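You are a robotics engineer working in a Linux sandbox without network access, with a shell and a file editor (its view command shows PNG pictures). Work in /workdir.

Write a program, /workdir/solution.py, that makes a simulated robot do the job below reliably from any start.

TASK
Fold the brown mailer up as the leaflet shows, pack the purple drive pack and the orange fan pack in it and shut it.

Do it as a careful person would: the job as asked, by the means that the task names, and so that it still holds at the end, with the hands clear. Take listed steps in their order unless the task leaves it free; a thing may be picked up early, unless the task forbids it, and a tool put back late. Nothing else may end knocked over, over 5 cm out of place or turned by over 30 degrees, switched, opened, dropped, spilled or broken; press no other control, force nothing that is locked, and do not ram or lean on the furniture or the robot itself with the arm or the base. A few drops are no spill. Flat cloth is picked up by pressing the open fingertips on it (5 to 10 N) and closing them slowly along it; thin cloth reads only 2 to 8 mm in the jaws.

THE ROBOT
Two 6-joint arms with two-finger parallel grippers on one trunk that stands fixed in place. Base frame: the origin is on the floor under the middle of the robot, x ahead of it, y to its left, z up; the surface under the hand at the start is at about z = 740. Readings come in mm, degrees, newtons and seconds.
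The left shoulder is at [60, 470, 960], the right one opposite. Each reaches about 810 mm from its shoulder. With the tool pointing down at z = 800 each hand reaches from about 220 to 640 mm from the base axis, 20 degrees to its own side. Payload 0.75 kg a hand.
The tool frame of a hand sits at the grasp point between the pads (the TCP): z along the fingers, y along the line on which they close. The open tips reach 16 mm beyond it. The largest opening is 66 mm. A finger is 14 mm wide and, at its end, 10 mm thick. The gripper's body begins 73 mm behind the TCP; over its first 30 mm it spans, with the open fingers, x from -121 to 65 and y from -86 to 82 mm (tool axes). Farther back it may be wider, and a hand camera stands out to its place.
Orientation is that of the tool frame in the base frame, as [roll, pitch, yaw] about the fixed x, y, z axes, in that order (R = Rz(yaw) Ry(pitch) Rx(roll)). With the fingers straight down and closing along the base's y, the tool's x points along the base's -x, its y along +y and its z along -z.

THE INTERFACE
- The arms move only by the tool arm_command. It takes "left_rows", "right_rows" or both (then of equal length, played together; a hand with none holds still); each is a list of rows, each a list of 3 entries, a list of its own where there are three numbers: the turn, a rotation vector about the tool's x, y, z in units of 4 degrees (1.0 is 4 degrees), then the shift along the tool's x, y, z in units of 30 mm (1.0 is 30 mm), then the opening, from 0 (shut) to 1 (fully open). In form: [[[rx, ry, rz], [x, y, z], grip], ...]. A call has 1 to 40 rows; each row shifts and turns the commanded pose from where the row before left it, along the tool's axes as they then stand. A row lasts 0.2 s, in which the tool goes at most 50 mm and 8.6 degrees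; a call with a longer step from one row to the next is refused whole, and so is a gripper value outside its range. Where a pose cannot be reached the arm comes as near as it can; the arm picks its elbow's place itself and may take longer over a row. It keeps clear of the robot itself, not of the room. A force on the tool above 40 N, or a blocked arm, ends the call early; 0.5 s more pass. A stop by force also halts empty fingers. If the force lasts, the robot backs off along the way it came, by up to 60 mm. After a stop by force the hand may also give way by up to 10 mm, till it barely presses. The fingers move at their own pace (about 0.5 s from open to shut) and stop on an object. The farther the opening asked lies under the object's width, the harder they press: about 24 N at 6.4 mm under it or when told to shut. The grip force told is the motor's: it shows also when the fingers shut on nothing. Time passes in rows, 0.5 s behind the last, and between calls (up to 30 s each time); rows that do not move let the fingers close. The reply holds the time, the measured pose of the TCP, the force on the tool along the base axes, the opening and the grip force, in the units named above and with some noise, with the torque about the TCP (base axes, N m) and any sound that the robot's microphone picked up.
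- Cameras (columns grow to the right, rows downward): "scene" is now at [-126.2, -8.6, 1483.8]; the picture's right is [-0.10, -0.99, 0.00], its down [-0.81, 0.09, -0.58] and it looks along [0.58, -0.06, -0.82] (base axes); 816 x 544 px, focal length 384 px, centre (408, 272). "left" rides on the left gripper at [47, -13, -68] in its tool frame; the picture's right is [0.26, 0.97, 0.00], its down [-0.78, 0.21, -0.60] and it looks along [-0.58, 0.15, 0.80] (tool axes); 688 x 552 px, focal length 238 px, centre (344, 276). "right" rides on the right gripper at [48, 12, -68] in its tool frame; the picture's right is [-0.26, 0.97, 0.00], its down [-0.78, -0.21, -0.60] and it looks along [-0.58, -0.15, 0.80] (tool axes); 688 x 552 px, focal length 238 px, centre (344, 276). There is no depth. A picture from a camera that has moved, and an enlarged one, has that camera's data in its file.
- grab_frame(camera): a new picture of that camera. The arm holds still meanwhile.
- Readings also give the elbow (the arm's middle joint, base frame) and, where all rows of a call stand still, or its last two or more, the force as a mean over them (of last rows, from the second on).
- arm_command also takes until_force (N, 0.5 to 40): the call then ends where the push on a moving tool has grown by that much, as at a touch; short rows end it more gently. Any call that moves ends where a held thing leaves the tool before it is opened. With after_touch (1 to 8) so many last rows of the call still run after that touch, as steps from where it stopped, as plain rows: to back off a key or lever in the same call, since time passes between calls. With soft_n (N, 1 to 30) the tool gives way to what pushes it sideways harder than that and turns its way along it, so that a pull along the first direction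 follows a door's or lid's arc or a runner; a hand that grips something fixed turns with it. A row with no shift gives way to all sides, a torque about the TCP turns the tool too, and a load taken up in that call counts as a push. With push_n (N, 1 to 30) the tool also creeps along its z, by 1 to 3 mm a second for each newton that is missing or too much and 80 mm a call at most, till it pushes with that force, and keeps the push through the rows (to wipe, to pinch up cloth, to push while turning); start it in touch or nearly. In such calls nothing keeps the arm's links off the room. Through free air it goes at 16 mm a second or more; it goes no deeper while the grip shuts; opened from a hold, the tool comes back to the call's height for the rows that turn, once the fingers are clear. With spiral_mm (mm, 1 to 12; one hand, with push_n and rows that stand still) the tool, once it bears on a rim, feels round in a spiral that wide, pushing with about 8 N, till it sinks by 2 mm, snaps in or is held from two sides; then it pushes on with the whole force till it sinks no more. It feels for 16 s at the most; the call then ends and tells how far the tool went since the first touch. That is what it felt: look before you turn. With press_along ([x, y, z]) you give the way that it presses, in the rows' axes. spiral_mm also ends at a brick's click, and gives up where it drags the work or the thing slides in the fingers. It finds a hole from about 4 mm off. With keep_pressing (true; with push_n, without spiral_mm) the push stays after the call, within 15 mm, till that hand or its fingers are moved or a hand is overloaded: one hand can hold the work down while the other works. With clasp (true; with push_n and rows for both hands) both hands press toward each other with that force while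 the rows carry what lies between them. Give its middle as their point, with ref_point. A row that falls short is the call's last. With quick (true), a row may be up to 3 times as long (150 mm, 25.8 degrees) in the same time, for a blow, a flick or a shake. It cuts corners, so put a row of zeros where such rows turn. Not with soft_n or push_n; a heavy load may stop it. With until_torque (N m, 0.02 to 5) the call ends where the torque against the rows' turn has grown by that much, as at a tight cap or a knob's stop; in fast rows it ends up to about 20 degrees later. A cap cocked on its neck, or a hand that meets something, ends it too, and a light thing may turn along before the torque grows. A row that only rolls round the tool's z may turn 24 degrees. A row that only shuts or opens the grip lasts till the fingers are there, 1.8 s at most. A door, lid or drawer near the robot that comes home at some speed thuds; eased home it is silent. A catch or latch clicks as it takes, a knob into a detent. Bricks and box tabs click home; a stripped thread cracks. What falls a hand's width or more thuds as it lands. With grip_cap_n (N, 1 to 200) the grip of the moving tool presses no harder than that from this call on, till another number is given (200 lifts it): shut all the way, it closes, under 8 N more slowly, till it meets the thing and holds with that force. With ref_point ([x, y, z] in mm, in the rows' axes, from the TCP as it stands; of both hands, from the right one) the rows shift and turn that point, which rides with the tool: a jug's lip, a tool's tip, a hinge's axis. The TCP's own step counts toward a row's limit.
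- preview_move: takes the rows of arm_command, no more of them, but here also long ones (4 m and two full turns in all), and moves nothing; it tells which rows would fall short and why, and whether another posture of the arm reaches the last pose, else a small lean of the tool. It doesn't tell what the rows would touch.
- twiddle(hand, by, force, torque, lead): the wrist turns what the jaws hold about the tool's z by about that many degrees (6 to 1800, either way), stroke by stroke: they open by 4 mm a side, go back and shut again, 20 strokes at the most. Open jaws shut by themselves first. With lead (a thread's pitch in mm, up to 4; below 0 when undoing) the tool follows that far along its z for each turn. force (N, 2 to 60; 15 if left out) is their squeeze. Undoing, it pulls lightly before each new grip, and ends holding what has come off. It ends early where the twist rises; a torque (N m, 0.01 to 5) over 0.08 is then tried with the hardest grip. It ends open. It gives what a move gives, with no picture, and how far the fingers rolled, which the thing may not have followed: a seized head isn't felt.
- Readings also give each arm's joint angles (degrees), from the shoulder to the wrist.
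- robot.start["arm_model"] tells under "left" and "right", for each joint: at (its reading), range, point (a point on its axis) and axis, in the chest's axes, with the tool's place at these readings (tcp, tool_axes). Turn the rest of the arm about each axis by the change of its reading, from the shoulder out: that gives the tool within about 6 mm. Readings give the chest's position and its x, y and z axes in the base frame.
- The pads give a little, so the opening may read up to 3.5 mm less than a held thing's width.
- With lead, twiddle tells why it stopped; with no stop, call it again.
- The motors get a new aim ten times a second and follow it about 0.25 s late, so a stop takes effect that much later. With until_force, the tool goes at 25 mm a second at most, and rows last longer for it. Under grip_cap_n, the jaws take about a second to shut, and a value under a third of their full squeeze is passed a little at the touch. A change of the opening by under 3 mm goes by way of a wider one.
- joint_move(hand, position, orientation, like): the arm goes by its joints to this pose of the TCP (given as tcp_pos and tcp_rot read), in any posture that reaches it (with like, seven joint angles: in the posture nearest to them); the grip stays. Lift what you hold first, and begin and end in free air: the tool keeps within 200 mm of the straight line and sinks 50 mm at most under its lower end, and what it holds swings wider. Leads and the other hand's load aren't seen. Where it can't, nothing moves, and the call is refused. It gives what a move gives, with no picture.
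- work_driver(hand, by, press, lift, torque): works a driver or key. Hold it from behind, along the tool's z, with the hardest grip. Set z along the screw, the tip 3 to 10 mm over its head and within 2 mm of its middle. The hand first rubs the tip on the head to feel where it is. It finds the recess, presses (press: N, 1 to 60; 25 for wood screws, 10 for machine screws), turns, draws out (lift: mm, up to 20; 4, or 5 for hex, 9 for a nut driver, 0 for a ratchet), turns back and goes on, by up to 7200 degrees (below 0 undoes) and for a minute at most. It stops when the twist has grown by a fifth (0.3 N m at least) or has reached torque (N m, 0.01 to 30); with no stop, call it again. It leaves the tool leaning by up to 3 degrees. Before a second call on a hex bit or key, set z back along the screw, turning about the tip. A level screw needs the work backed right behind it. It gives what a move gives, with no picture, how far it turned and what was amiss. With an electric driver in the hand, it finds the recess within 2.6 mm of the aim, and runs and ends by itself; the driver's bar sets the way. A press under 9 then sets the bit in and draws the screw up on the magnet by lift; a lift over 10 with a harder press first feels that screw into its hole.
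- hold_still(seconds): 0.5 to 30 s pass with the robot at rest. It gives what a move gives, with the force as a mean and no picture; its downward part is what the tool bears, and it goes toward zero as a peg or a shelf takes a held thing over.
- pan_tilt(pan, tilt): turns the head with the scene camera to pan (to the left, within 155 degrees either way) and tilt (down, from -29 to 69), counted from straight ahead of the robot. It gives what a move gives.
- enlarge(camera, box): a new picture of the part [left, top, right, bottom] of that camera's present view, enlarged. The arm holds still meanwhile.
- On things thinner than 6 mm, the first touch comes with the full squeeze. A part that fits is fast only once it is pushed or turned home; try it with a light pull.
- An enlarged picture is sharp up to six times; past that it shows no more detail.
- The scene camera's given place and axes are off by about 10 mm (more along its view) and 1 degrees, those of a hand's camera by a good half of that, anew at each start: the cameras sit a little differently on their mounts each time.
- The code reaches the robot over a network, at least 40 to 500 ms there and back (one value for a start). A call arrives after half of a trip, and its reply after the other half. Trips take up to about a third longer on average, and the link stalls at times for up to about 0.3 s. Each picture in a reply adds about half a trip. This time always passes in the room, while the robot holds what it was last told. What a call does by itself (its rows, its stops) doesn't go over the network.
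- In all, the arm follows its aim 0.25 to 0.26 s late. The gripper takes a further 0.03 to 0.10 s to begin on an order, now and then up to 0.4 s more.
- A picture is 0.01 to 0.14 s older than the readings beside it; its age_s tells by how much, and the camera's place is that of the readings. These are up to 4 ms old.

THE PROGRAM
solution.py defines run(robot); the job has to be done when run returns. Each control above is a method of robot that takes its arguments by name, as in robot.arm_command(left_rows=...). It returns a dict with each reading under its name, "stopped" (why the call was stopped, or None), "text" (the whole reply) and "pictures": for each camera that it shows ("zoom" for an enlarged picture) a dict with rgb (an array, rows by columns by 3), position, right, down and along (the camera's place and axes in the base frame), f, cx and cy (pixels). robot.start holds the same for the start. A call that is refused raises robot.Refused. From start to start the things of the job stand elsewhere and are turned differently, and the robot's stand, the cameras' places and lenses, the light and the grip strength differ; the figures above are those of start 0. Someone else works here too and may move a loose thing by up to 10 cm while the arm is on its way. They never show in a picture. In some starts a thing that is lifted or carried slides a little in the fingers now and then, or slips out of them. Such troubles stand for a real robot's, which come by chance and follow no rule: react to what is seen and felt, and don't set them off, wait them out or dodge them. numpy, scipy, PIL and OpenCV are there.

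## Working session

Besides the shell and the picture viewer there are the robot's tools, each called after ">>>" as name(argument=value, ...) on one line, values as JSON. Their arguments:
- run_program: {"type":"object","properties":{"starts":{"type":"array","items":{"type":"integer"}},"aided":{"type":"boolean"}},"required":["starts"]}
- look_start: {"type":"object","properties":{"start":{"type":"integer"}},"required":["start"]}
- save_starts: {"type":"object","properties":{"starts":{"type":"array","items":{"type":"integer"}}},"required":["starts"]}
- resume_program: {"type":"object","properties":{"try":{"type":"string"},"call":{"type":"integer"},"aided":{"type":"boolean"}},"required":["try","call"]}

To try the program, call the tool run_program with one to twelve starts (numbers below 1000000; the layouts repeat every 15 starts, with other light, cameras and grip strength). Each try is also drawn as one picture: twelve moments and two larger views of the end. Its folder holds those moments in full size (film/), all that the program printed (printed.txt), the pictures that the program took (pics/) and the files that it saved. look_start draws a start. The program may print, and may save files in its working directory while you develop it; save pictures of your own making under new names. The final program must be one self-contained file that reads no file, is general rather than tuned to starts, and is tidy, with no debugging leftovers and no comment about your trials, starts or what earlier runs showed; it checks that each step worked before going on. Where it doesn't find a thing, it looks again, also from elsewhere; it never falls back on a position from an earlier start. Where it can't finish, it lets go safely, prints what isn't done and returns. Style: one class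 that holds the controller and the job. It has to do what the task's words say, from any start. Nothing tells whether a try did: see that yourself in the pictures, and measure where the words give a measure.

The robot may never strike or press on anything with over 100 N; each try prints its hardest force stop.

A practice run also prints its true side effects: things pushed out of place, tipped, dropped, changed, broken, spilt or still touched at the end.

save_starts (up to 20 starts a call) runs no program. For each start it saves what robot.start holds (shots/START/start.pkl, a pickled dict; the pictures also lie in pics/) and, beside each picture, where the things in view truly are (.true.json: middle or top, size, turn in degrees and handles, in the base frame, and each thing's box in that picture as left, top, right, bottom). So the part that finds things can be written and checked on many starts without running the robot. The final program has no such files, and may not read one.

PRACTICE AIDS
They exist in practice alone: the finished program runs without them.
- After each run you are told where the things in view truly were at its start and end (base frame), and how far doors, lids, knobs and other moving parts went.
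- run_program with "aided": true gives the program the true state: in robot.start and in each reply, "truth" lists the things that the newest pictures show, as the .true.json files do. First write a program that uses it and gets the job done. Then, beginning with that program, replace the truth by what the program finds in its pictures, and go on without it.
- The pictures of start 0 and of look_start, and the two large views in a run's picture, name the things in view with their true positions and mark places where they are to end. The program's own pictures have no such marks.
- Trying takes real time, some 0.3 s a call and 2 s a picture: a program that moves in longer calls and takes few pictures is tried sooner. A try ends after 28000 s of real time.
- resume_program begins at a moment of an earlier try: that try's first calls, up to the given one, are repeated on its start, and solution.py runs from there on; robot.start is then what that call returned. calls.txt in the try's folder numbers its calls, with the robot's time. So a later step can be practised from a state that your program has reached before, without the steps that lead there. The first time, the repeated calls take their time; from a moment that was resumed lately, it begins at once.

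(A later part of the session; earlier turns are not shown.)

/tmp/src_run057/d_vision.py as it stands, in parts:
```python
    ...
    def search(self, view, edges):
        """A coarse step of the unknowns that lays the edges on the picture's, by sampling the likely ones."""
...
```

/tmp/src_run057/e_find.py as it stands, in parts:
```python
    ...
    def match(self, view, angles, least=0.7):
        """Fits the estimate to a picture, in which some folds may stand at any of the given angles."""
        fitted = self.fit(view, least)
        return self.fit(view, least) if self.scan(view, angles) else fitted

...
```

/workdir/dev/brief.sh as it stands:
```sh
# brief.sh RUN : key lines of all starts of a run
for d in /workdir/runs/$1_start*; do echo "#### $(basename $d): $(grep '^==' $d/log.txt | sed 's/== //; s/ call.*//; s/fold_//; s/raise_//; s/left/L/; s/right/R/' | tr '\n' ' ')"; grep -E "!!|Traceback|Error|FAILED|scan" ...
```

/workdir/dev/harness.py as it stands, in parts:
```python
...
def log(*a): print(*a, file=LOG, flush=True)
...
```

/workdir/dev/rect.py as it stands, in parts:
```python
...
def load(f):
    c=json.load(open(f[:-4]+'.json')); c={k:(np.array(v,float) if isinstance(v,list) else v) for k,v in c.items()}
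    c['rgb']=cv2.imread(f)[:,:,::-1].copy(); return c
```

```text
truly, parts that move: brown mailer left wall top turns from 90 (shut) to 0 (open) degrees: -0 at the start, -0 to 91.7 on the way, 89.8 at the end; brown mailer left inner wall turns from 90 (shut) to 0 (open) degrees: -0 at the start, -0 to 108.1 on the way, 89.5 at the end; brown mailer left outer wall turns from 90 (shut) to 0 (open) degrees: -0 at the start, -0.1 to 90.1 on the way, 89.5 at the end; brown mailer left back ear turns from 90 (shut) to 0 (open) degrees: 0 at the start, -1.1 to 159.6 on the way, 89.4 at the end; brown mailer left front ear turns from 90 (shut) to 0 (open) degrees: -0 at the start, -19.8 to 139.8 on the way, 89.4 at the end; brown mailer right inner wall turns from 90 (shut) to 0 (open) degrees: -0 at the start, -0.1 to 107.8 on the way, 87.5 at the end; brown mailer right wall top turns from 90 (shut) to 0 (open) degrees: -0 at the start, -0.1 to 99.8 on the way, 91.8 at the end; brown mailer right outer wall turns from 90 (shut) to 0 (open) degrees: -0 at the start, -0 to 90.2 on the way, 89.5 at the end
The mailer is folded, packed and shut.
```

```bash
cd /workdir; T=8 bash dev/brief.sh 057 | grep -v "moved\|tuck 90 -> " | sed 's/ear_R_back ear_R_front ear_L_back ear_L_front/EARS/' | cut -c1-260; sed -n '/== fold_side_left/,$p' runs/057_start44/log.txt | cut -c1-170 | head -120
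```

```text
#### 057_start37: lay_out front_L back_R EARS side_L side_R pack_orange pack_purple crease_tuck_L wing_L wing_R lower_lid tuck_in end 
#### 057_start41: lay_out front_L front_L+ back_R EARS side_L side_R pack_orange pack_purple crease_tuck_L wing_L wing_R lower_lid tuck_in end 
   scan front 86 -> 20
#### 057_start44: lay_out front_R back_L lay_out+ EARS side_L side_L+ side_L++ side_L+++ side_L++++ end 
   !! Failed: 300 the left tab did not click home
   scan left outer 49 -> 54 left top 70 -> 54 left inner 101 -> 54
   !! Failed: 347 the left fingers are caught on the side wall
   !! Failed: 414 the left tab did not click home
   scan left outer 48 -> 54 left top 69 -> 18 left inner 102 -> 90
   !! Failed: 480 the left tab did not click home
   scan left outer 49 -> 54 left top 68 -> 18 left inner 102 -> 90
   !! Failed: 546 the left tab did not click home
#### 057_start45: lay_out front_R back_L EARS side_L side_R pack_orange pack_purple crease_tuck_R wing_R wing_L lower_lid tuck_in end 
#### 057_start46: lay_out front_L back_R EARS side_L side_R pack_orange pack_purple crease_tuck_L wing_L wing_R lower_lid tuck_in end 
#### 057_start47: lay_out front_R back_L EARS side_L side_R pack_orange pack_purple crease_tuck_R wing_R wing_L lower_lid tuck_in end 
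#### 057_start48: lay_out front_L back_R EARS side_L side_R pack_orange pack_purple crease_tuck_L wing_L wing_R lower_lid tuck_in end 
#### 057_start49: lay_out front_R back_L EARS side_L side_R pack_orange pack_purple crease_tuck_R wing_R wing_L lower_lid tuck_in end 
#### 057_start50: lay_out front_R back_L EARS side_L side_R pack_orange pack_purple crease_tuck_R wing_R wing_L lower_lid tuck_in end 
#### 057_start51: lay_out front_R back_L EARS side_L side_R pack_orange pack_purple crease_tuck_R wing_R wing_L lower_lid tuck_in end 
#### 057_start53: lay_out front_L back_R EARS side_L side_R pack_orange pack_purple crease_tuck_L wing_L wing_R lower_lid tuck_in end 
#### 057_start59: lay_out front_R back_L EARS side_L side_R pack_orange pack_purple crease_tuck_R wing_R wing_L lower_lid tuck_in end 
== fold_side_left call 244 t=739
#247 v69 left 0.90/79 pose[364.5  14.9  -1.2] d[-0.4  0.9  0.2] | base[-1 -1  1] 0 
#248 l[  0 228   5] e[-0.5 -0.5  1.5] F[-2  2  0] w0.0 H[0 0 0][ 1 -1 11] | 
#249 l[  0 228   4] e[ 1.1 -1.5  1.8] F[ 0  0 13] w0.0 | base[-2 -1  1] 0
#250 l[  0 222   5] e[ 1.  -1.7  0.2] F[-4 12  6] w0.0 | 
#251 l[  0 222   5] e[ 1.1 -2.1  0.3] F[-1  7  0] w0.0 | base[-1 -1  1] 0
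#252 l[  0 195  44] e[1.3 0.5 2. ] F[-2  2  0] w0.0 | base[-1 -1  1] 0 Lt=14 Li=42
#253 l[  0 170  62] e[ 1.  -0.   0.9] F[0 0 0] w0.0 | base[-1 -1  1] 0 Lo=8 Li=60
#254 l[  0 145  79] e[ 1.4 -1.1 -0.1] F[ 2 -1  0] w0.0 | base[-1 -1  2] 0 tilt1 B=92 Lo=27 Li=66
#255 l[  0 115  88] e[ 0.  -1.5  0.9] F[ 0  1 -1] w0.0 | base[-1 -1  1] 0 Lo=49 Li=63
#256 l[  0 100  88] e[-0.2 -1.8  1.1] F[ 2 -2  0] w0.0 | base[-2 -1  1] 0 Lo=59
#257 l[  0 140  95] e[-0.7 -0.3 -0.3] F[-1  1  0] w0.0 | base[-2 -1  1] 0 Lo=44 Lt=8 Li=48
#258 l[  0 210  85] e[-0.4 -1.2  0.2] F[0 1 0] w0.0 | base[-2 -1  1] 0 Lo=26 Lt=4 Li=35
#259 v70 left 0.82/96 pose[364.2  14.6  -1.4] d[-0.3 -0.3 -0.2] | base[-1 -1  1] 0 
#260 l[  0 210  18] e[-1.1  0.4 -1. ] F[ 0  0 -1] w0.0 | 
#261 l[  0 178  19] e[ 0.9 -0.5  0.3] F[-1  0  0] w0.0 | base[-1 -1  1] 0 Lo=24 Li=42
#262 l[  0 150  32] e[ 1.   0.8 -0.1] F[ 0  1 -1] w0.0 | base[-1 -1  1] 0 Lo=44 Lt=7 Li=46
#263 l[  0 128  43] e[ 1.  -1.6  1.1] F[1 0 0] w0.0 | base[-1 -1  1] 0 Lo=65 Li=38
#264 l[  0 112  48] e[ 0.5 -0.7  0.8] F[ 1 -1 -1] w0.0 | base[-1 -1  1] 0 Lo=82 Lt=4 Li=35
#265 l[  0 110  60] e[ 0.2 -0.3  0.2] F[0 0 0] w0.0 | base[-1 -1  2] 0 tilt1 Lfe=88 Lo=84
#266 l[  0 106  71] e[-1.1  0.9 -1.9] F[ 2 -1 -2] w0.0 | base[-3 -2  4] 1 tilt2
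#267 l[ 0 99 71] e[-0.2  1.9 -1.2] F[ 1  1 -2] w0.0 | base[-2 -2  4] 1 tilt3 Lfe=92 Lo=91
#269 l[ 0 96 66] e[1.6 4.2 0.5] F[0 4 3] w0.0 | base[-1 -1  2] 0 tilt1 Lfe=95 Lbe=113 Lt=12
#270 l[ 0 95 62] e[1.9 2.2 2.3] F[-1  6  5] w0.0 | base[ 0 -2  1] 0 tilt1 lid=-26 Lbe=117 Lt=46
#271 l[ 0 95 61] e[1.5 2.  0. ] F[ 2  3 11] w0.0 | base[ 0 -2  1] 0 Lbe=109 Lt=61
#272 l[ 0 92 58] e[1.6 4.8 2.5] F[-3 14 24] w0.0 | base[ 0 -2  1] 0 Lfe=92 Lbe=102 Lt=66 Li=33
#273 l[ 0 92 58] e[1.8 4.9 2.9] F[-2  7 22] w0.0 | base[ 0 -2  1] 0 Lbe=97
#275 l[ 0 92 58] e[1.8 4.1 3.6] F[-2  6 10] w0.0 | base[ 0 -2  1] 0
#276 l[ 0 90 67] e[ 1.6  6.1 -3. ] F[-1  5  1] w0.0 | base[ 0 -2  1] 0 Lbe=108 Lt=52
#277 l[  0 128  66] e[-0.3  0.4 -0.9] F[ 1 -1 -1] w66.0 H[ 3 -4 0][ 0 -4 13] | base[ 2 -5  1] 0 Lfe=86 Lbe=97 Lo=71 Li=44
#278 l[  0 123  45] e[ 0.2 -0.2  2.2] F[0 1 0] w66.0 | base[ 2 -4  1] 0 Lo=65 Lt=59 Li=51
#279 l[  0 104  47] e[2.4 0.5 1.7] F[1 0 3] w52.3 | base[ 2 -4  1] 0 Lfe=124 Lo=77
#280 l[ 0 84 50] e[0.6 0.7 0.1] F[1 0 1] w45.6 | base[ 2 -4  1] 0 F=87 Lfe=88 Lo=81
#281 l[ 0 82 39] e[ 2.9 -0.9  5.9] F[1 1 2] w33.3 | base[ 1 -4  1] 0 Lo=83 Lt=36 Li=90
#282 l[ 0 87 30] e[-0.2 -0.8  2.4] F[ 1 -1  0] w22.5 | base[ 1 -4  1] 0 Lbe=89 Lo=89 Lt=63 Li=95
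#283 l[ 0 86 22] e[0.1 0.4 0.4] F[ 1 -1  0] w27.5 | base[ 1 -4  1] 0
#284 l[ 0 87 18] e[-0.3  0.4  0.4] F[-1  1 -2] w25.8 | base[ 1 -3  1] 0 Li=100
#285 l[ 0 94 18] e[-0.2  0.5 -0.5] F[-1  0 -1] w20.1 | base[ 1 -3  1] 0 Li=112
#286 l[ 0 94 18] e[-0.9 -1.2  0.5] F[-1 -2 -1] w5.6 H[0 0 0][ 1 1 10] | base[0 0 1] 0 Lt=66
#287 l[ 0 94 18] e[-1.  -1.2  0.5] F[-1 -2  0] w6.0 | base[0 0 1] 0
#288 l[ 0 94 12] e[-0.8 -1.  -3. ] F[ 2 -5 10] w6.1 | base[0 0 1] 0 Lt=71 Li=109
#289 l[ 0 94 12] e[-3.5  0.6 -3.2] F[ 2 -3 16] w6.2 | base[-2  1  1] 0
#290 l[ 0 94 12] e[-3.1  0.6 -2.2] F[-2  0  0] w6.0 | base[-2  2  2] 0
#291 l[ 0 94 12] e[-2.7  0.8 -2.1] F[-1  0  0] w22.0 | base[-2  2  1] 0 Lt=68 Li=104
#292 l[  0  94 100] e[-0.2 -0.1 -0.4] F[-2  2 -2] w21.9 | base[-2  1  2] 0 Lfe=86 Lo=52 Lt=41 Li=65
#293 l[ 0 95 90] e[-0.2  1.  -0.9] F[1 0 0] w0.0 | base[-2  1  2] 0
#294 l[ 0 95 64] e[ 0.   0.6 -0.1] F[1 0 2] w0.0 | base[-2  1  1] 0 Lo=50 Lt=44 Li=74
#295 l[ 0 95 61] e[ 0.7 -0.5  0.7] F[ 3 -2 12] w0.0 | base[-2  1  1] 0 Lfe=97 Lbe=94 Lt=41 Li=77
#296 l[ 0 92 58] e[0.8 1.2 3.4] F[-1  8 24] w0.0 | base[-2  1  1] 0 Lfe=104 Lbe=105 Lo=53 Lt=39 Li=80
#297 l[ 0 92 58] e[0.8 0.5 3.9] F[ 1  1 22] w0.0 | base[-2  1  1] 0 Lfe=109 Lbe=114
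#299 l[ 0 92 58] e[ 0.8 -0.2  4.2] F[0 0 7] w0.0 | base[-2  1  1] 0 Lfe=111 Lbe=121
#300 l[ 0 90 67] e[-1.6  1.1 -0.7] F[-2  2 -1] w0.0 | base[-2  1  1] 0 Lfe=86 Lbe=97 Li=74
   !! Failed: 300 the left tab did not click home
#301 l[-2 90 92] e[-0.3  0.6  0.8] F[-1  3  0] w0.0 | base[-2  1  1] 0 Li=65
#302 l[ -9  90 172] e[-0.1 -1.1  0.2] F[ 2 -4  0] w0.0 | base[-2  1  1] 0
#303 r[ 70 -67 107] e[-0.5 -0.5 -0.1] F[-1  0  0] w1.6 | base[-2  1  2] 0 tilt1 B=89 lid=-23
#304 r[ 70 -67 107] e[ 0.1  0.3 -0.3] F[ 2  0 -1] w41.4 | base[-2  1  1] 0 B=85
#305 r[ 70 -87 112] e[-1.4 -0.7 -3.5] F[ 0  0 -1] w41.4 | base[-2  1  1] 0
#306 r[  70 -167  112] e[-3.2 -0.6 -3.4] F[-1 -1  0] w41.4 | 
#313 v71 scene 0.78/432 pose[364.1  15.9  -1.9] d[-0.1  1.3 -0.5] | base[-2  0  1] 1 | EST Lfe=95 Lt=70 Li=101
   scan left outer 49 -> 54 left top 70 -> 54 left inner 101 -> 54
#313 v72 scene 0.84/415 pose[364.   15.8  -1.8] d[-0.1 -0.1  0. ] | base[-2  0  1] 1 | EST Lfe=94 Lt=58 Li=50
#314 v73 spot scene orange None 
#314 v74 spot scene purple [487.9 271.1 156.7] err [ 1.9 -3.9] 3.7 box[113.7 262.9] z8.0 tilt0
== fold_side_left+ call 314 t=920
#317 v75 right 0.65/117 NOFIT pose[364.   15.8  -1.8] d[0. 0. 0.] | base[-2  0  1] 1 | EST Lfe=94 Lt=58 Li=50
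#318 v76 scene 0.85/415 pose[363.9  15.7  -1.8] d[-0.1 -0.1  0.1] | base[-2  0  1] 1 | EST Lfe=92 Lt=58 Li=49
#318 v77 right 0.65/117 pose[363.6  14.6  -1.8] d[-0.3 -1.2 -0. ] | base[-2  1  1] 1 | EST Lfe=92 Lt=58 Li=50 Lw=6
#319 r[ 79 -68 104] e[ 0.3 -0.3  1. ] F[0 0 0] w30.0 | 
#320 r[ 79 -68 104] e[ 0.4 -0.3  1.2] F[ 0 -1  1] w1.5 | 
#321 r[ 79 -68 104] e[ 1.4 -0.8  0.4] F[0 0 5] w1.5 | base[-1  1  1] -0
#322 r[ 69 -68 107] e[-0.6 -0.5  0.7] F[ 1  0 12] w1.5 | base[-2  1  1] 1 B=91 lid=-25
#325 v78 left 0.73/94 pose[363.1  12.9  -2.2] d[-0.5 -1.7 -0.4] | base[-1  3  1] 1 | EST Lfe=92 Lt=58 Li=49
#326 l[  0 210  18] e[-0.2  0.8 -1.3] F[-1  0 -1] w0.0 | 
#327 l[  0 178  19] e[ 1.4  0.2 -2. ] F[-1 -1 -1] w0.0 | 
#328 l[  0 150  32] e[ 0.3  0.1 -1.8] F[-1  0  0] w0.0 | 
#329 l[  0 128  43] e[ 1.5 -0.6 -1.3] F[ 1 -1  0] w0.0 | base[-1  3  1] 1 Lo=65
#330 l[  0 112  48] e[ 1.1  1.3 -1.2] F[-1  1 -1] w0.0 | base[-1  3  1] 1 Lfe=88 Lo=81
#331 l[  0 110  60] e[ 1.1  1.  -0.7] F[ 1 -1 -1] w0.0 | base[-1  3  1] 1 Lo=85
#332 l[  0 106  71] e[ 0.4  0.3 -3.3] F[0 1 0] w0.0 | base[-1  3  2] 1 Lfe=86 Lo=58
#333 l[ 0 99 71] e[ 0.3 -0.2 -0.8] F[0 0 0] w0.0 | base[-1  3  1] 1 Lo=53 Lt=41
#335 l[ 0 96 66] e[ 0.8 -0.2 -0.5] F[-2  1  1] w0.0 | base[-1  3  1] 0 Lt=44 Li=72
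#336 l[ 0 95 62] e[ 0.5 -0.8  1.1] F[-2  1  2] w0.0 | base[-1  3  1] 0 Lfe=88
#337 l[ 0 95 61] e[ 0.6 -1.6  1.6] F[-1  2  9] w0.0 | base[-1  3  1] 0 Lfe=96 Lt=40 Li=78
#338 l[ 0 92 58] e[ 1.  -1.7  4. ] F[-1  6 25] w0.0 | base[-1  3  1] 0 Lfe=115 Lbe=124 Lo=58 Lt=37 Li=80
#339 l[ 0 92 58] e[ 1.1 -2.3  4.1] F[ 1 -1 27] w0.0 | base[-1  3  1] 0 Lfe=119 Lbe=130 Lt=34 Li=82
#341 l[ 0 92 58] e[ 0.9 -3.2  4.7] F[0 0 6] w0.0 | base[-1  3  1] 0 Lfe=123 Lbe=134
#342 l[ 0 90 67] e[ 0.2  0.2 -1.5] F[ 0  0 -1] w0.0 | base[-1  3  1] 0 Lfe=86 Lbe=97 Lt=39 Li=75
#343 l[  0 128  66] e[-0.2 -1.2 -2.3] F[-2  1 -1] w65.7 | base[-1  3  1] 0 Lo=39 Lt=44
#344 l[  0 123  45] e[ 2.8 -1.9  3.6] F[0 0 2] w65.7 | base[-1  3  1] 0 Lo=45
#345 l[  0 104  47] e[ 4.6 -0.8  3.4] F[2 2 3] w51.6 | base[-1  3  1] 0 Lfe=141 Lbe=154 Lo=58 Lt=42
#346 l[ 0 84 50] e[ 2.3  1.1 -0. ] F[0 2 0] w48.6 | base[-1  2  1] 0 F=92 Lfe=138 Lbe=97 Lo=76 Lt=26 Li=88
#347 l[ 0 82 39] e[ 7.1 -0.4 12.8] F[-2  7 14] w43.9 H[ 2 -3 0][ 1 -3 13] | base[1 1 1] 0 Lo=80 Lt=-6 Li=119
   !! Failed: 347 the left fingers are caught on the side wall
#348 l[ 0 82 39] e[-0.7  0.2 -2.9] F[ 1 -1 -1] w65.7 | base[1 1 1] 0 F=88 Lfe=87 Lo=65 Lt=13 Li=68
#349 l[-2 86 63] e[ 0.6  0.7 -1.9] F[ 1  0 -1] w65.7 | base[1 1 1] 0
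#350 l[-10 102 141] e[ 0.8 -1.5 -0.7] F[ 1 -1  0] w65.7 | base[1 1 1] 0 Lo=52
#351 r[ 70 -66 107] e[ 0.4 -0.9  1. ] F[-1 -1  2] w1.5 | base[0 4 2] 0 tilt1 B=89 lid=-22
#352 r[ 70 -66 107] e[-1.9 -0.1 -2.6] F[ 1  0 -2] w41.8 | base[0 4 1] 0 B=85
#353 r[ 70 -86 112] e[-1.7 -1.1 -5.7] F[-1  0 -1] w41.8 | base[0 4 1] 0
#354 r[  70 -166  112] e[-0.2 -0.8 -4.1] F[ 0 -1 -1] w41.8 | 
#361 v79 scene 0.83/428 pose[364.3  15.7  -2.5] d[ 1.2  2.7 -0.2] | base[-1  1  1] 0 | EST Lt=52 Li=31
#362 v80 spot scene orange None 
#362 v81 spot scene purple [487.7 269.7 156.7] err [ 1.7 -5.3] 3.7 box[110.4 264.4] z8.0 tilt0
== fold_side_left++ call 362 t=1061
#365 v82 right 0.67/128 NOFIT pose[364.3  15.7  -2.5] d[0. 0. 0.] | base[-1  1  1] 0 | EST Lt=52 Li=31
#366 v83 scene 0.83/429 pose[364.2  15.7  -2.5] d[-0.1  0.  -0. ] | base[-1  1  1] 0 | EST Lt=52 Li=31
#366 v84 right 0.66/128 pose[364.2  15.5  -2.5] d[ 0.  -0.1 -0. ] | base[-1  1  1] 1 | EST Lt=56 Li=28 Lw=7
#367 r[ 78 -68 104] e[-0.2  0.7 -1. ] F[ 1  0 -1] w30.1 | 
#368 r[ 78 -68 104] e[-0.3  0.7 -1. ] F[1 0 0] w1.7 | 
#369 r[ 78 -68 104] e[-1.4  0.5 -0.6] F[-1  0  4] w1.7 | base[-2  1  1] 1
#370 r[ 69 -68 107] e[-1.1  0.2 -1.1] F[-1  0  9] w1.7 | base[-1  1  1] 1 B=91 lid=-24
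#373 v85 left 0.75/83 pose[364.4  14.4  -2.9] d[ 0.1 -1.2 -0.3] | base[-2  3  1] 1 | EST Lt=55 Li=28
#374 l[  0 210  18] e[ 0.8  2.3 -1.4] F[-1  0  0] w0.0 H[-1 0 -1][0 0 9] | 
#375 l[  0 178  19] e[1.5 0.7 0.2] F[1 1 0] w0.0 | 
#376 l[  0 150  32] e[-0.6  0.6 -0.7] F[ 0 -1  0] w0.0 | 
#377 l[  0 128  43] e[ 0.7  0.8 -0.7] F[ 1  0 -1] w0.0 | base[-2  3  1] 1 Lo=63
#378 l[  0 112  48] e[ 0.9  1.6 -0.2] F[0 1 0] w0.0 | base[-2  3  1] 1 Lo=81
#379 l[  0 110  60] e[0.4 1.9 0. ] F[ 0  1 -1] w0.0 | base[-2  3  2] 1 tilt1 Lo=84
#380 l[  0 106  71] e[-0.4  0.7 -0.1] F[1 1 0] w0.0 | base[-2  3  1] 1 Lo=75
```

```bash
cd /workdir; cat > dev/sides.py <<'E'
import re,sys,glob
for run in sys.argv[1:]:
  for d in sorted(glob.glob(f'/workdir/runs/{run}_start*')):
    A={}; cur=None; out=[]
    for l in open(d+'/log.txt'):
        if l.startswith('=='):
            if cur: out.append(cur)
            cur=None
            if 'fold_side' in l: cur=dict(n=l.split()[1][10:],k=0); S=l.split()[1][10].upper()
        part=l.split('|')
        if len(part)>1:
            for k,v in re.findall(r'(\w+)=(-?\d+)',part[1]): A[k]=int(v)
        if cur is not None:
            if re.search(r'[lr]\[ *-?\d+ +-?92 +58\]',l):
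                cur['k']+=1
                if cur['k']==2: cur.update(B=A.get('B'),F=A.get('F'),lid=A.get('lid'),o=A.get(S+'o'),t=A.get(S+'t'),i=A.get(S+'i'),be=A.get(S+'be'),fe=A.get(S+'fe'),e=re.search(r'e(\[.*?\])',l)[1])
            if 'w5.' in l or 'w6.' in l or 'w7.' in l: cur.setdefault('sq',(A.get(S+'t'),A.get(S+'i'),A.get('B'),A.get('F')))
            if 'heard: click' in l: cur.setdefault('click',int(l.split()[1])); 
            if re.search(r'[lr]\[ *-?\d+ +-?9\d +18\]',l): cur['c0']=int(l.split()[0][1:])
            if 'Failed' in l: cur['fail']=l.split('Failed:')[1].strip()[8:40]
    for c in out: print(d[-11:].replace('_start',' '),c['n'].ljust(7),*[f'{k}={c.get(k)}' for k in ('B','F','t','i','be','fe','e','sq')],'click',c['click']-c.get('c0',0) if 'click' in c else None,c.get('fail',''))
E
python3 dev/sides.py 055 056 057 | sed 's/  */ /g'
```

```text
/055 0 left B=90 F=83 t=86 i=12 be=95 fe=100 e=[ 0.8 -1.7 1. ] sq=(72, 109, 90, 86) click 1 
/055 0 right B=90 F=86 t=96 i=4 be=98 fe=100 e=[-0.6 0.5 0.1] sq=(71, 109, 90, 86) click 1 
/055 1 left B=82 F=84 t=84 i=15 be=108 fe=88 e=[ 0.2 -1.5 1.7] sq=(71, 109, 82, 84) click None left tab did not click home
/055 1 left+ B=86 F=84 t=91 i=88 be=91 fe=92 e=[-0. 0.9 2.2] sq=None click 279 
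/055 1 right B=89 F=84 t=90 i=13 be=91 fe=92 e=[-1.3 -0.1 -0.7] sq=(73, 108, 89, 86) click 1 
055 10 left B=92 F=82 t=84 i=18 be=93 fe=94 e=[-0. 1.1 1.4] sq=(71, 109, 92, 84) click 1 
055 10 right B=92 F=84 t=95 i=5 be=96 fe=106 e=[-0.9 1.2 -1. ] sq=(72, 108, 92, 87) click 1 
055 12 left B=81 F=82 t=82 i=17 be=107 fe=88 e=[-0.8 -1.8 0.5] sq=(71, 109, 81, 82) click None left tab did not click home
055 12 left+ B=86 F=82 t=88 i=91 be=91 fe=91 e=[-1. 1.8 1. ] sq=None click 281 
055 12 right B=91 F=84 t=92 i=6 be=95 fe=105 e=[-0.3 1.5 1.8] sq=(72, 108, 91, 87) click 1 
055 17 left B=90 F=83 t=90 i=9 be=95 fe=102 e=[ 0.1 -0.6 1.5] sq=(72, 108, 90, 85) click 1 
055 17 right B=90 F=85 t=93 i=9 be=99 fe=109 e=[-1.2 -1. -0.1] sq=(72, 108, 90, 88) click 1 
055 18 left B=88 F=83 t=79 i=25 be=95 fe=94 e=[0.8 0.3 1.8] sq=(70, 110, 88, 85) click 1 
055 18 right B=90 F=85 t=88 i=16 be=96 fe=94 e=[-0. -3. -1.3] sq=(72, 109, 90, 85) click 1 
055 26 left B=88 F=83 t=86 i=15 be=95 fe=94 e=[ 0.4 -0.5 1.6] sq=(71, 109, 88, 85) click 1 
055 26 right B=88 F=85 t=92 i=13 be=95 fe=95 e=[-0.2 0. -0.9] sq=(72, 109, 88, 85) click 1 
055 29 left B=90 F=84 t=88 i=8 be=96 fe=102 e=[ 0.9 -2.8 2.4] sq=(72, 108, 88, 87) click 1 
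055 29 right B=91 F=87 t=90 i=24 be=98 fe=88 e=[ 0.2 4.3 -0.5] sq=(72, 108, 91, 87) click 1 
/055 5 left B=85 F=84 t=85 i=18 be=93 fe=92 e=[1. 1.3 0.2] sq=(72, 108, 85, 84) click 1 
/055 5 right B=90 F=84 t=91 i=11 be=96 fe=101 e=[ 2.2 -0.1 0.6] sq=(73, 108, 90, 87) click 1 
/055 7 left B=89 F=84 t=65 i=48 be=93 fe=88 e=[0.6 1. 0.4] sq=(69, 111, 89, 84) click 7 
/055 7 right B=89 F=84 t=96 i=39 be=89 fe=89 e=[-1.1 5.8 -1. ] sq=None click None right fingers are caught on the 
/055 7 right+ B=89 F=86 t=38 i=77 be=89 fe=90 e=[-0.6 -0.9 0.5] sq=(63, 115, 89, 86) click 7 
/055 8 left B=85 F=83 t=87 i=15 be=106 fe=90 e=[-1.2 -3. 0.4] sq=(73, 108, 85, 83) click 1 
/055 8 right B=90 F=83 t=89 i=15 be=95 fe=100 e=[ 0.4 1.5 -0.4] sq=(73, 107, 90, 83) click 1 
/055 9 left B=89 F=86 t=89 i=14 be=97 fe=106 e=[-0.6 -0.5 -0.7] sq=(72, 108, 89, 86) click 1 
/055 9 right B=89 F=86 t=96 i=4 be=93 fe=101 e=[-0.2 1.7 1.5] sq=(72, 108, 89, 86) click 1 
056 30 left B=90 F=85 t=90 i=7 be=97 fe=106 e=[ 0.7 -1.4 1.5] sq=(72, 108, 90, 85) click 1 
056 30 right B=90 F=85 t=91 i=12 be=94 fe=101 e=[-0.2 -0.5 -1.2] sq=(73, 107, 90, 85) click 1 
056 31 left B=81 F=83 t=78 i=33 be=92 fe=89 e=[-0.5 -2.6 1.4] sq=(71, 110, 81, 83) click None left tab did not click home
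056 31 left+ B=88 F=83 t=91 i=88 be=91 fe=91 e=[0.4 0.7 2.4] sq=None click 294 
056 31 right B=90 F=83 t=89 i=17 be=89 fe=96 e=[ 0.1 1.4 -0. ] sq=(72, 108, 90, 86) click 1 
056 32 left B=90 F=83 t=85 i=22 be=96 fe=91 e=[ 0.4 -0.4 0.5] sq=(72, 109, 90, 85) click 1 
056 32 right B=90 F=85 t=96 i=6 be=95 fe=95 e=[0.7 1.9 0.8] sq=(72, 108, 90, 85) click 1 
056 33 left B=89 F=83 t=88 i=7 be=93 fe=109 e=[ 0.4 -2.6 1.3] sq=(71, 109, 89, 86) click 1 
056 33 right B=89 F=86 t=87 i=22 be=92 fe=98 e=[ 0.3 -0.1 -0.6] sq=(71, 110, 89, 86) click 1 
056 34 left B=89 F=83 t=85 i=14 be=95 fe=103 e=[ 0.1 -1.8 1.9] sq=(72, 108, 89, 83) click 1 
056 34 right B=89 F=83 t=88 i=18 be=97 fe=93 e=[ 0.4 -0.8 -0. ] sq=(72, 108, 89, 86) click 1 
056 35 left B=88 F=84 t=86 i=20 be=92 fe=88 e=[-0.3 0.4 0.6] sq=(72, 108, 88, 86) click 1 
056 35 right B=90 F=86 t=92 i=11 be=92 fe=100 e=[0.9 0.3 0.8] sq=(73, 108, 90, 86) click 1 
056 36 left B=88 F=85 t=87 i=26 be=96 fe=89 e=[ 1.9 -0.6 0.2] sq=(71, 109, 88, 85) click 1 
056 36 right B=88 F=85 t=93 i=11 be=103 fe=89 e=[-0.5 1.5 1.2] sq=(70, 110, 88, 85) click 1 
056 37 left B=90 F=83 t=88 i=9 be=96 fe=101 e=[ 0.2 -0.9 2. ] sq=(72, 109, 90, 86) click 1 
056 37 right B=90 F=86 t=94 i=8 be=95 fe=107 e=[-0.6 0.3 -0.9] sq=(72, 108, 90, 88) click 1 
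056 39 left B=92 F=84 t=86 i=10 be=96 fe=105 e=[ 0.3 -2.3 1.3] sq=(71, 109, 90, 86) click 1 
056 39 right B=90 F=86 t=91 i=17 be=96 fe=88 e=[-0.3 0.1 -1.8] sq=(71, 110, 90, 86) click 1 
056 41 left B=88 F=83 t=87 i=13 be=94 fe=98 e=[ 0.7 -0.8 1.8] sq=(71, 109, 88, 86) click 1 
056 41 right B=88 F=86 t=93 i=10 be=92 fe=97 e=[ 0.4 -0.6 -0.5] sq=(73, 108, 88, 86) click 1 
056 43 left B=85 F=82 t=87 i=15 be=94 fe=93 e=[-0.7 0.3 1.6] sq=(72, 108, 85, 85) click 1 
056 43 right B=89 F=85 t=89 i=31 be=94 fe=90 e=[ 0. 1.2 -0.7] sq=(72, 108, 89, 85) click 1 
057 37 left B=85 F=85 t=92 i=4 be=110 fe=91 e=[ 1.3 -0.8 1.7] sq=(71, 109, 85, 85) click 1 
057 37 right B=88 F=85 t=95 i=3 be=94 fe=105 e=[-1.6 -0.2 -0.6] sq=(72, 108, 88, 87) click 1 
057 41 left B=88 F=84 t=87 i=10 be=90 fe=103 e=[ 1.1 -3.1 1.6] sq=(73, 108, 88, 86) click 1 
057 41 right B=88 F=86 t=91 i=17 be=105 fe=88 e=[-0.5 2.9 -1.8] sq=(72, 108, 88, 86) click 1 
057 44 left B=92 F=82 t=66 i=33 be=97 fe=92 e=[1.8 4.9 2.9] sq=(66, 112, 92, 87) click None left tab did not click home
057 44 left+ B=91 F=87 t=34 i=82 be=130 fe=119 e=[ 1.1 -2.3 4.1] sq=None click None left fingers are caught on the s
057 44 left++ B=91 F=88 t=51 i=64 be=115 fe=87 e=[ 0.7 -0.6 3.8] sq=(53, 128, 91, 88) click None left tab did not click home
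057 44 left+++ B=91 F=88 t=29 i=88 be=125 fe=119 e=[ 0.7 -2.2 4. ] sq=(54, 125, 91, 88) click None left tab did not click home
057 44 left++++ B=91 F=88 t=31 i=87 be=129 fe=120 e=[ 0.7 -2.2 4.2] sq=(57, 123, 91, 88) click None left outer fold stands at 51 deg
057 45 left B=92 F=83 t=79 i=33 be=94 fe=100 e=[ 0.7 -2.7 1.5] sq=(72, 108, 92, 86) click 1 
057 45 right B=87 F=86 t=86 i=20 be=96 fe=93 e=[ 0.3 -0.2 -0.2] sq=(71, 109, 87, 86) click 1 
057 46 left B=85 F=81 t=85 i=14 be=92 fe=101 e=[-1.2 -1.4 1.4] sq=(72, 108, 85, 83) click 1 
057 46 right B=90 F=83 t=96 i=3 be=90 fe=109 e=[-0.7 0.4 -0.6] sq=(72, 108, 90, 87) click 1 
057 47 left B=88 F=82 t=88 i=36 be=94 fe=89 e=[ 0. -2.5 0.1] sq=(72, 108, 88, 85) click 1 
057 47 right B=88 F=85 t=98 i=-1 be=95 fe=113 e=[-1. 2.6 -0.7] sq=(72, 108, 90, 87) click 1 
057 48 left B=90 F=82 t=89 i=12 be=96 fe=102 e=[ 0.4 -1. 2.3] sq=(72, 108, 88, 86) click 1 
057 48 right B=88 F=86 t=97 i=6 be=96 fe=101 e=[-0.8 1.5 -1. ] sq=(72, 109, 86, 86) click 1 
057 49 left B=90 F=82 t=81 i=21 be=92 fe=94 e=[ 0.1 -2.3 1.1] sq=(72, 109, 90, 85) click 1 
057 49 right B=90 F=85 t=94 i=8 be=96 fe=107 e=[-0.2 0.1 -1. ] sq=(72, 108, 90, 85) click 1 
057 50 left B=87 F=85 t=90 i=9 be=96 fe=105 e=[ 0.3 -1.9 0.7] sq=(72, 108, 87, 85) click 1 
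057 50 right B=90 F=85 t=94 i=5 be=96 fe=104 e=[0.1 0.1 0.5] sq=(72, 108, 90, 87) click 1 
057 51 left B=91 F=82 t=82 i=20 be=96 fe=100 e=[ 0.6 -1.3 1.1] sq=(72, 108, 91, 84) click 1 
057 51 right B=91 F=84 t=94 i=7 be=94 fe=99 e=[-0.3 0.7 0.9] sq=(71, 109, 91, 87) click 1 
057 53 left B=90 F=82 t=80 i=26 be=92 fe=94 e=[ 1.2 0. -0.8] sq=(72, 108, 90, 85) click 1 
057 53 right B=90 F=85 t=93 i=7 be=95 fe=101 e=[0.4 0.9 1. ] sq=(72, 108, 90, 85) click 1 
057 59 left B=92 F=86 t=94 i=2 be=96 fe=113 e=[ 0.8 -2.6 0.9] sq=(72, 108, 92, 86) click 1 
057 59 right B=92 F=86 t=92 i=12 be=93 fe=102 e=[-1.5 0.3 -0.5] sq=(72, 108, 90, 86) click 1 
```

```bash
cd /workdir; cat > /tmp/k.py <<'E'
import re,glob,pickle,numpy as np
E={}
for run in ('055','056','057'):
  for d in sorted(glob.glob(f'/workdir/runs/{run}_start*')):
    V=pickle.load(open(d+'/views.pkl','rb')); cur=None; o=[]; last=''
    for l in open(d+'/log.txt'):
        if l.startswith('=='): cur=l.split()[1]
        m=re.match(r'#\d+ v(\d+) (left|right|scene) ([\d.]+)/(\d+)',l)
        if m and cur in('fold_side_left','fold_side_right') and re.search(r'210 +85\]',last):
            v=V[int(m[1])]; B=v['A']['back']; e=v['x'][4]-B
            o.append(f"{cur[10]} B={B:.1f} e={e:+.1f} lid={v['A']['lid']:.0f} ({m[3]})"); E.setdefault(cur,[]).append(e)
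        last=l
    print(d[-11:],*o)
for k,e in E.items(): print(k,np.mean(e),np.std(e))
E
python3 /tmp/k.py
```

```text
/055_start0 l B=90.3 e=-0.6 lid=-26 (0.82) r B=90.6 e=-1.4 lid=-25 (0.83)
/055_start1 l B=81.1 e=+1.7 lid=-15 (0.84) r B=88.5 e=-0.5 lid=-23 (0.84)
055_start10 r B=90.9 e=-1.5 lid=-26 (0.82)
055_start12 l B=80.9 e=+1.4 lid=-14 (0.86) r B=90.0 e=-0.5 lid=-24 (0.76)
055_start17 l B=90.8 e=-0.5 lid=-24 (0.79) r B=90.9 e=-1.5 lid=-25 (0.78)
055_start18 l B=86.8 e=-0.2 lid=-20 (0.86) r B=89.1 e=-0.7 lid=-23 (0.79)
055_start26 l B=88.3 e=-0.5 lid=-22 (0.83) r B=87.8 e=-0.6 lid=-22 (0.77)
055_start29 r B=90.5 e=-1.1 lid=-25 (0.79)
/055_start5 l B=85.6 e=+0.8 lid=-19 (0.78) r B=89.6 e=-0.5 lid=-23 (0.80)
/055_start7 r B=88.2 e=+0.0 lid=-23 (0.83)
/055_start8 l B=84.2 e=-0.1 lid=-18 (0.87)
/055_start9 l B=88.3 e=+0.1 lid=-23 (0.86) r B=90.7 e=-1.0 lid=-25 (0.80)
056_start30 l B=88.9 e=-0.5 lid=-23 (0.83) r B=90.0 e=-0.5 lid=-25 (0.81)
056_start31 l B=81.7 e=+0.8 lid=-14 (0.84) r B=89.4 e=-1.0 lid=-24 (0.82)
056_start32 l B=89.2 e=-0.2 lid=-23 (0.83) r B=89.7 e=-1.0 lid=-24 (0.81)
056_start33 l B=88.8 e=-0.8 lid=-22 (0.84) r B=90.3 e=-1.0 lid=-25 (0.79)
056_start34 l B=88.4 e=+0.1 lid=-22 (0.79) r B=90.6 e=-0.2 lid=-25 (0.77)
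056_start35 l B=87.9 e=+0.4 lid=-23 (0.78) r B=90.2 e=-0.6 lid=-24 (0.80)
056_start36 l B=87.8 e=+0.1 lid=-22 (0.83) r B=86.9 e=-0.5 lid=-20 (0.76)
056_start37 l B=89.3 e=-0.6 lid=-22 (0.84) r B=89.3 e=-0.7 lid=-24 (0.81)
056_start39 l B=90.6 e=-0.3 lid=-24 (0.83) r B=90.5 e=-1.3 lid=-25 (0.82)
056_start41 l B=86.5 e=-0.4 lid=-20 (0.86) r B=88.8 e=-0.9 lid=-23 (0.75)
056_start43 l B=85.0 e=+0.2 lid=-19 (0.87) r B=88.5 e=-0.3 lid=-22 (0.77)
056_start44
057_start37 l B=84.4 e=+0.2 lid=-17 (0.83) r B=87.0 e=-0.1 lid=-21 (0.81)
057_start41 l B=87.2 e=-0.1 lid=-21 (0.88) r B=89.2 e=-0.6 lid=-24 (0.74)
057_start44 l B=91.1 e=-0.8 lid=-26 (0.82)
057_start45 l B=91.4 e=-0.6 lid=-26 (0.82) r B=87.3 e=+0.3 lid=-23 (0.80)
057_start46 l B=85.0 e=+0.4 lid=-19 (0.87) r B=90.8 e=-1.3 lid=-26 (0.81)
057_start47 l B=87.9 e=+0.3 lid=-21 (0.84) r B=89.3 e=-0.5 lid=-24 (0.80)
057_start48 l B=88.6 e=-0.9 lid=-22 (0.85) r B=87.1 e=-1.3 lid=-21 (0.84)
057_start49 l B=90.9 e=-0.6 lid=-25 (0.79) r B=90.9 e=-1.3 lid=-25 (0.79)
057_start50 l B=87.1 e=+0.3 lid=-21 (0.79) r B=90.0 e=-1.2 lid=-24 (0.83)
057_start51 l B=90.1 e=-0.4 lid=-24 (0.83) r B=91.2 e=-1.4 lid=-26 (0.80)
057_start53 l B=88.8 e=+0.2 lid=-23 (0.87) r B=90.2 e=-1.4 lid=-25 (0.80)
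057_start59 l B=90.8 e=-0.4 lid=-25 (0.84) r B=90.6 e=-0.8 lid=-25 (0.75)
fold_side_left -0.0520750107531498 0.6012864121823065
fold_side_right -0.8075604797843219 0.4724671883921803
```

```bash
cd /workdir; for r in 057_start45 057_start59 057_start53 055_start7 057_start47; do echo "# $r"; sed -n '/== fold_side_left /,/== fold_side_right/p' runs/$r/log.txt | grep -E "l\[ *0 +(228   [0-4]|106|99|96|95 6|92|90)" | cut -c1-150 | sed 's/  */ /g' | head -11; done
```

```text
# 057_start45
#288 l[ 0 228 4] e[-0.2 -1.1 0.8] F[ 1 2 11] w0.0 | 
#305 l[ 0 106 71] e[ 0.4 -2.1 0.3] F[1 1 0] w0.0 | base[-3 6 1] 1
#306 l[ 0 99 71] e[ 1.2 -2.3 -0.2] F[ 2 -1 -1] w0.0 | base[-3 6 1] 0 Lfe=90 Lo=90 Li=43
#308 l[ 0 96 66] e[ 0.9 -2.4 2.3] F[-1 1 0] w0.0 | base[-3 6 1] 0 Lt=7 Li=58
#309 l[ 0 95 62] e[ 0.8 -2. 2.2] F[-1 1 3] w0.0 | base[-3 6 1] 0 Lt=12 Li=76
#310 l[ 0 95 61] e[ 0.7 -3.8 2.7] F[ 0 0 13] w0.0 | base[-3 6 1] 0 Lt=18
#311 l[ 0 92 58] e[ 0.8 -2.8 1.4] F[ 1 3 22] w0.0 | base[-3 6 1] 0 Lfe=100 Lt=79 Li=30
#312 l[ 0 92 58] e[ 0.7 -2.7 1.5] F[ 4 0 18] w0.0 | base[-3 6 1] 0 Li=33
#314 l[ 0 92 58] e[ 0.2 -1.9 0.8] F[ 1 -2 4] w0.0 | base[-3 6 1] 1 Lfe=89 Lo=88 Lt=88 Li=38
#315 l[ 0 90 67] e[ 0.8 -1.6 -0.7] F[0 0 0] w0.0 | base[-3 6 1] 1 Lfe=86 Lo=68 Lt=59 Li=41
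# 057_start59
#227 l[ 0 228 4] e[-0.8 1.3 0.3] F[-3 1 13] w0.0 | 
#244 l[ 0 106 71] e[-0.6 0.5 1. ] F[-1 2 1] w0.0 | base[-2 1 1] 0 Lo=82
#245 l[ 0 99 71] e[ 0.6 -0.1 1.1] F[ 1 -2 1] w0.0 | base[-2 1 1] 0 Lo=86 Lt=12 Li=37
#247 l[ 0 96 66] e[ 0.4 -1.6 3.1] F[0 0 1] w0.0 | base[-2 1 1] 0 Lt=17 Li=49
#248 l[ 0 95 62] e[ 0.9 -3.5 2.2] F[ 2 -4 4] w0.0 | base[-2 1 1] 0 Lo=89 Lt=23 Li=65
#249 l[ 0 95 61] e[ 0.8 3.3 -1.3] F[ 1 2 12] w0.0 | base[-2 1 1] 0 Lo=79 Lt=81 Li=22
#250 l[ 0 92 58] e[ 0.8 -4.7 0.8] F[ 4 -1 19] w0.0 | base[-2 1 1] 0 F=86 Lfe=121 Lo=90 Lt=94 Li=0
#251 l[ 0 92 58] e[ 0.8 -2.6 0.9] F[ 3 -4 23] w0.0 | base[-2 1 1] 0 Lfe=113 Lo=87 Li=2
#253 l[ 0 92 58] e[0.2 0.2 1.3] F[-2 2 5] w0.0 | base[-3 1 1] 0 Lfe=105 Lo=84 Lt=89 Li=12
#254 l[ 0 90 67] e[ 0.6 1.7 -1.8] F[ 0 1 -1] w0.0 | base[-3 1 1] 0 Lfe=88 Lo=78 Lt=67 Li=24
# 057_start53
#205 l[ 0 228 4] e[-1.8 1.8 -0.6] F[1 1 9] w0.0 | 
#222 l[ 0 106 71] e[-0.3 -0.4 0.1] F[ 0 -1 0] w0.0 | base[-4 -1 1] 0
#223 l[ 0 99 71] e[ 1.8 -0.5 3.1] F[0 0 2] w0.0 | base[-4 -1 2] 0 tilt1 Lo=86 Li=39
#225 l[ 0 96 66] e[ 2. -1.2 3.3] F[-1 2 1] w0.0 | base[-4 -1 1] -1 F=82 Lt=10 Li=59
#226 l[ 0 95 62] e[ 1.5 -1.5 0.7] F[ 1 -1 1] w0.0 | base[-4 -1 1] 0 Lo=83 Lt=14 Li=80
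#227 l[ 0 95 61] e[ 1.2 1.9 -0.9] F[ 0 3 10] w0.0 | base[-4 -1 1] 0 Lo=79 Lt=22 Li=90
#228 l[ 0 92 58] e[ 1.3 -1.4 -0.4] F[ 2 4 15] w0.0 | base[-4 -1 1] 0 Lfe=98 Lo=82 Lt=80 Li=23
#229 l[ 0 92 58] e[ 1.2 0. -0.8] F[ 3 -4 21] w0.0 | base[-5 -1 1] 0 Lfe=94 Li=26
#231 l[ 0 92 58] e[0.3 0.1 0.5] F[ 3 -3 1] w0.0 | base[-5 -1 1] 0 F=85 Lfe=88 Lt=67 Li=43
#232 l[ 0 90 67] e[-0. 0.9 -3.7] F[ 2 -4 -1] w0.0 | base[-5 -1 1] 0 Lfe=86 Lo=66 Lt=55 Li=48
# 055_start7
#195 l[ 0 228 4] e[-0.8 -1.1 -1.5] F[0 0 7] w0.1 | 
#212 l[ 0 106 71] e[ 0.8 -0.1 2.8] F[-3 4 -1] w0.1 | base[1 4 1] 1
#213 l[ 0 99 71] e[ 0.9 -1. 2.8] F[-1 1 -1] w0.1 | base[1 4 1] 1 Lt=4 Li=44
#215 l[ 0 96 66] e[ 0.9 -1.9 6. ] F[-3 3 1] w0.1 | base[1 4 1] 1 Lt=7 Li=54
#216 l[ 0 95 62] e[ 1. -1.3 2.7] F[-1 0 1] w0.1 | base[1 4 1] 1 Lt=10 Li=79
#217 l[ 0 95 61] e[ 1. -0.1 0.4] F[ 1 2 11] w0.1 | base[1 4 1] 1 Lo=83 Lt=14 Li=98
#218 l[ 0 92 58] e[ 1.1 -4.1 3.2] F[ 4 -2 21] w0.1 | base[0 4 1] 1 Lo=90
#219 l[ 0 92 58] e[0.6 1. 0.4] F[ 1 -1 19] w0.1 | base[0 4 1] 1 Lo=82 Lt=65 Li=48
#221 l[ 0 92 58] e[ 0.4 -0.2 1.4] F[-1 0 3] w0.1 | base[0 4 1] 1 Li=52
#222 l[ 0 90 67] e[ 1.4 2.1 -2.5] F[ 1 0 -1] w0.1 | base[0 4 1] 1 Lo=72 Lt=46 Li=54
#239 l[ 0 95 64] e[0.3 2.1 0.9] F[-3 4 -1] w0.1 | 
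# 057_start47
#205 l[ 0 228 4] e[-0.1 0.2 0.2] F[-1 2 14] w0.1 | 
#222 l[ 0 106 71] e[ 0.6 -1.6 1.2] F[1 0 0] w0.1 | base[-2 -1 2] -0 tilt1
#223 l[ 0 99 71] e[ 0.5 -1.8 1. ] F[0 0 1] w0.1 | base[-2 -1 1] -0 Lo=90 Li=38
#225 l[ 0 96 66] e[ 0.4 -2.4 2.6] F[-2 2 1] w0.1 | base[-2 -1 1] -0 Lt=7 Li=55
#226 l[ 0 95 62] e[ 0.4 -0.7 2.3] F[1 1 2] w0.1 | base[-2 -1 1] -0 B=88 Lo=88 Lt=12 Li=76
#227 l[ 0 95 61] e[ 0.4 -2.6 2.4] F[-1 2 10] w0.1 | base[-2 -1 1] -0 Lt=19
#228 l[ 0 92 58] e[ 0.6 -4.6 0.9] F[ 1 1 19] w0.1 | base[-2 -1 1] -0 Lfe=100 Lbe=99 Lo=91 Lt=79 Li=36
#229 l[ 0 92 58] e[ 0. -2.5 0.1] F[ 4 -2 15] w0.1 | base[-2 -1 1] -0 Lfe=89 Lbe=94 Lo=88 Lt=88
#231 l[ 0 92 58] e[-0.2 -0.2 1.8] F[ 0 -2 3] w0.1 | base[-3 0 1] -0 Lt=78
#232 l[ 0 90 67] e[-0.9 -0.9 0.1] F[0 0 0] w0.1 | base[-3 0 1] -0 Lfe=86 Lo=66 Lt=61 Li=40
```

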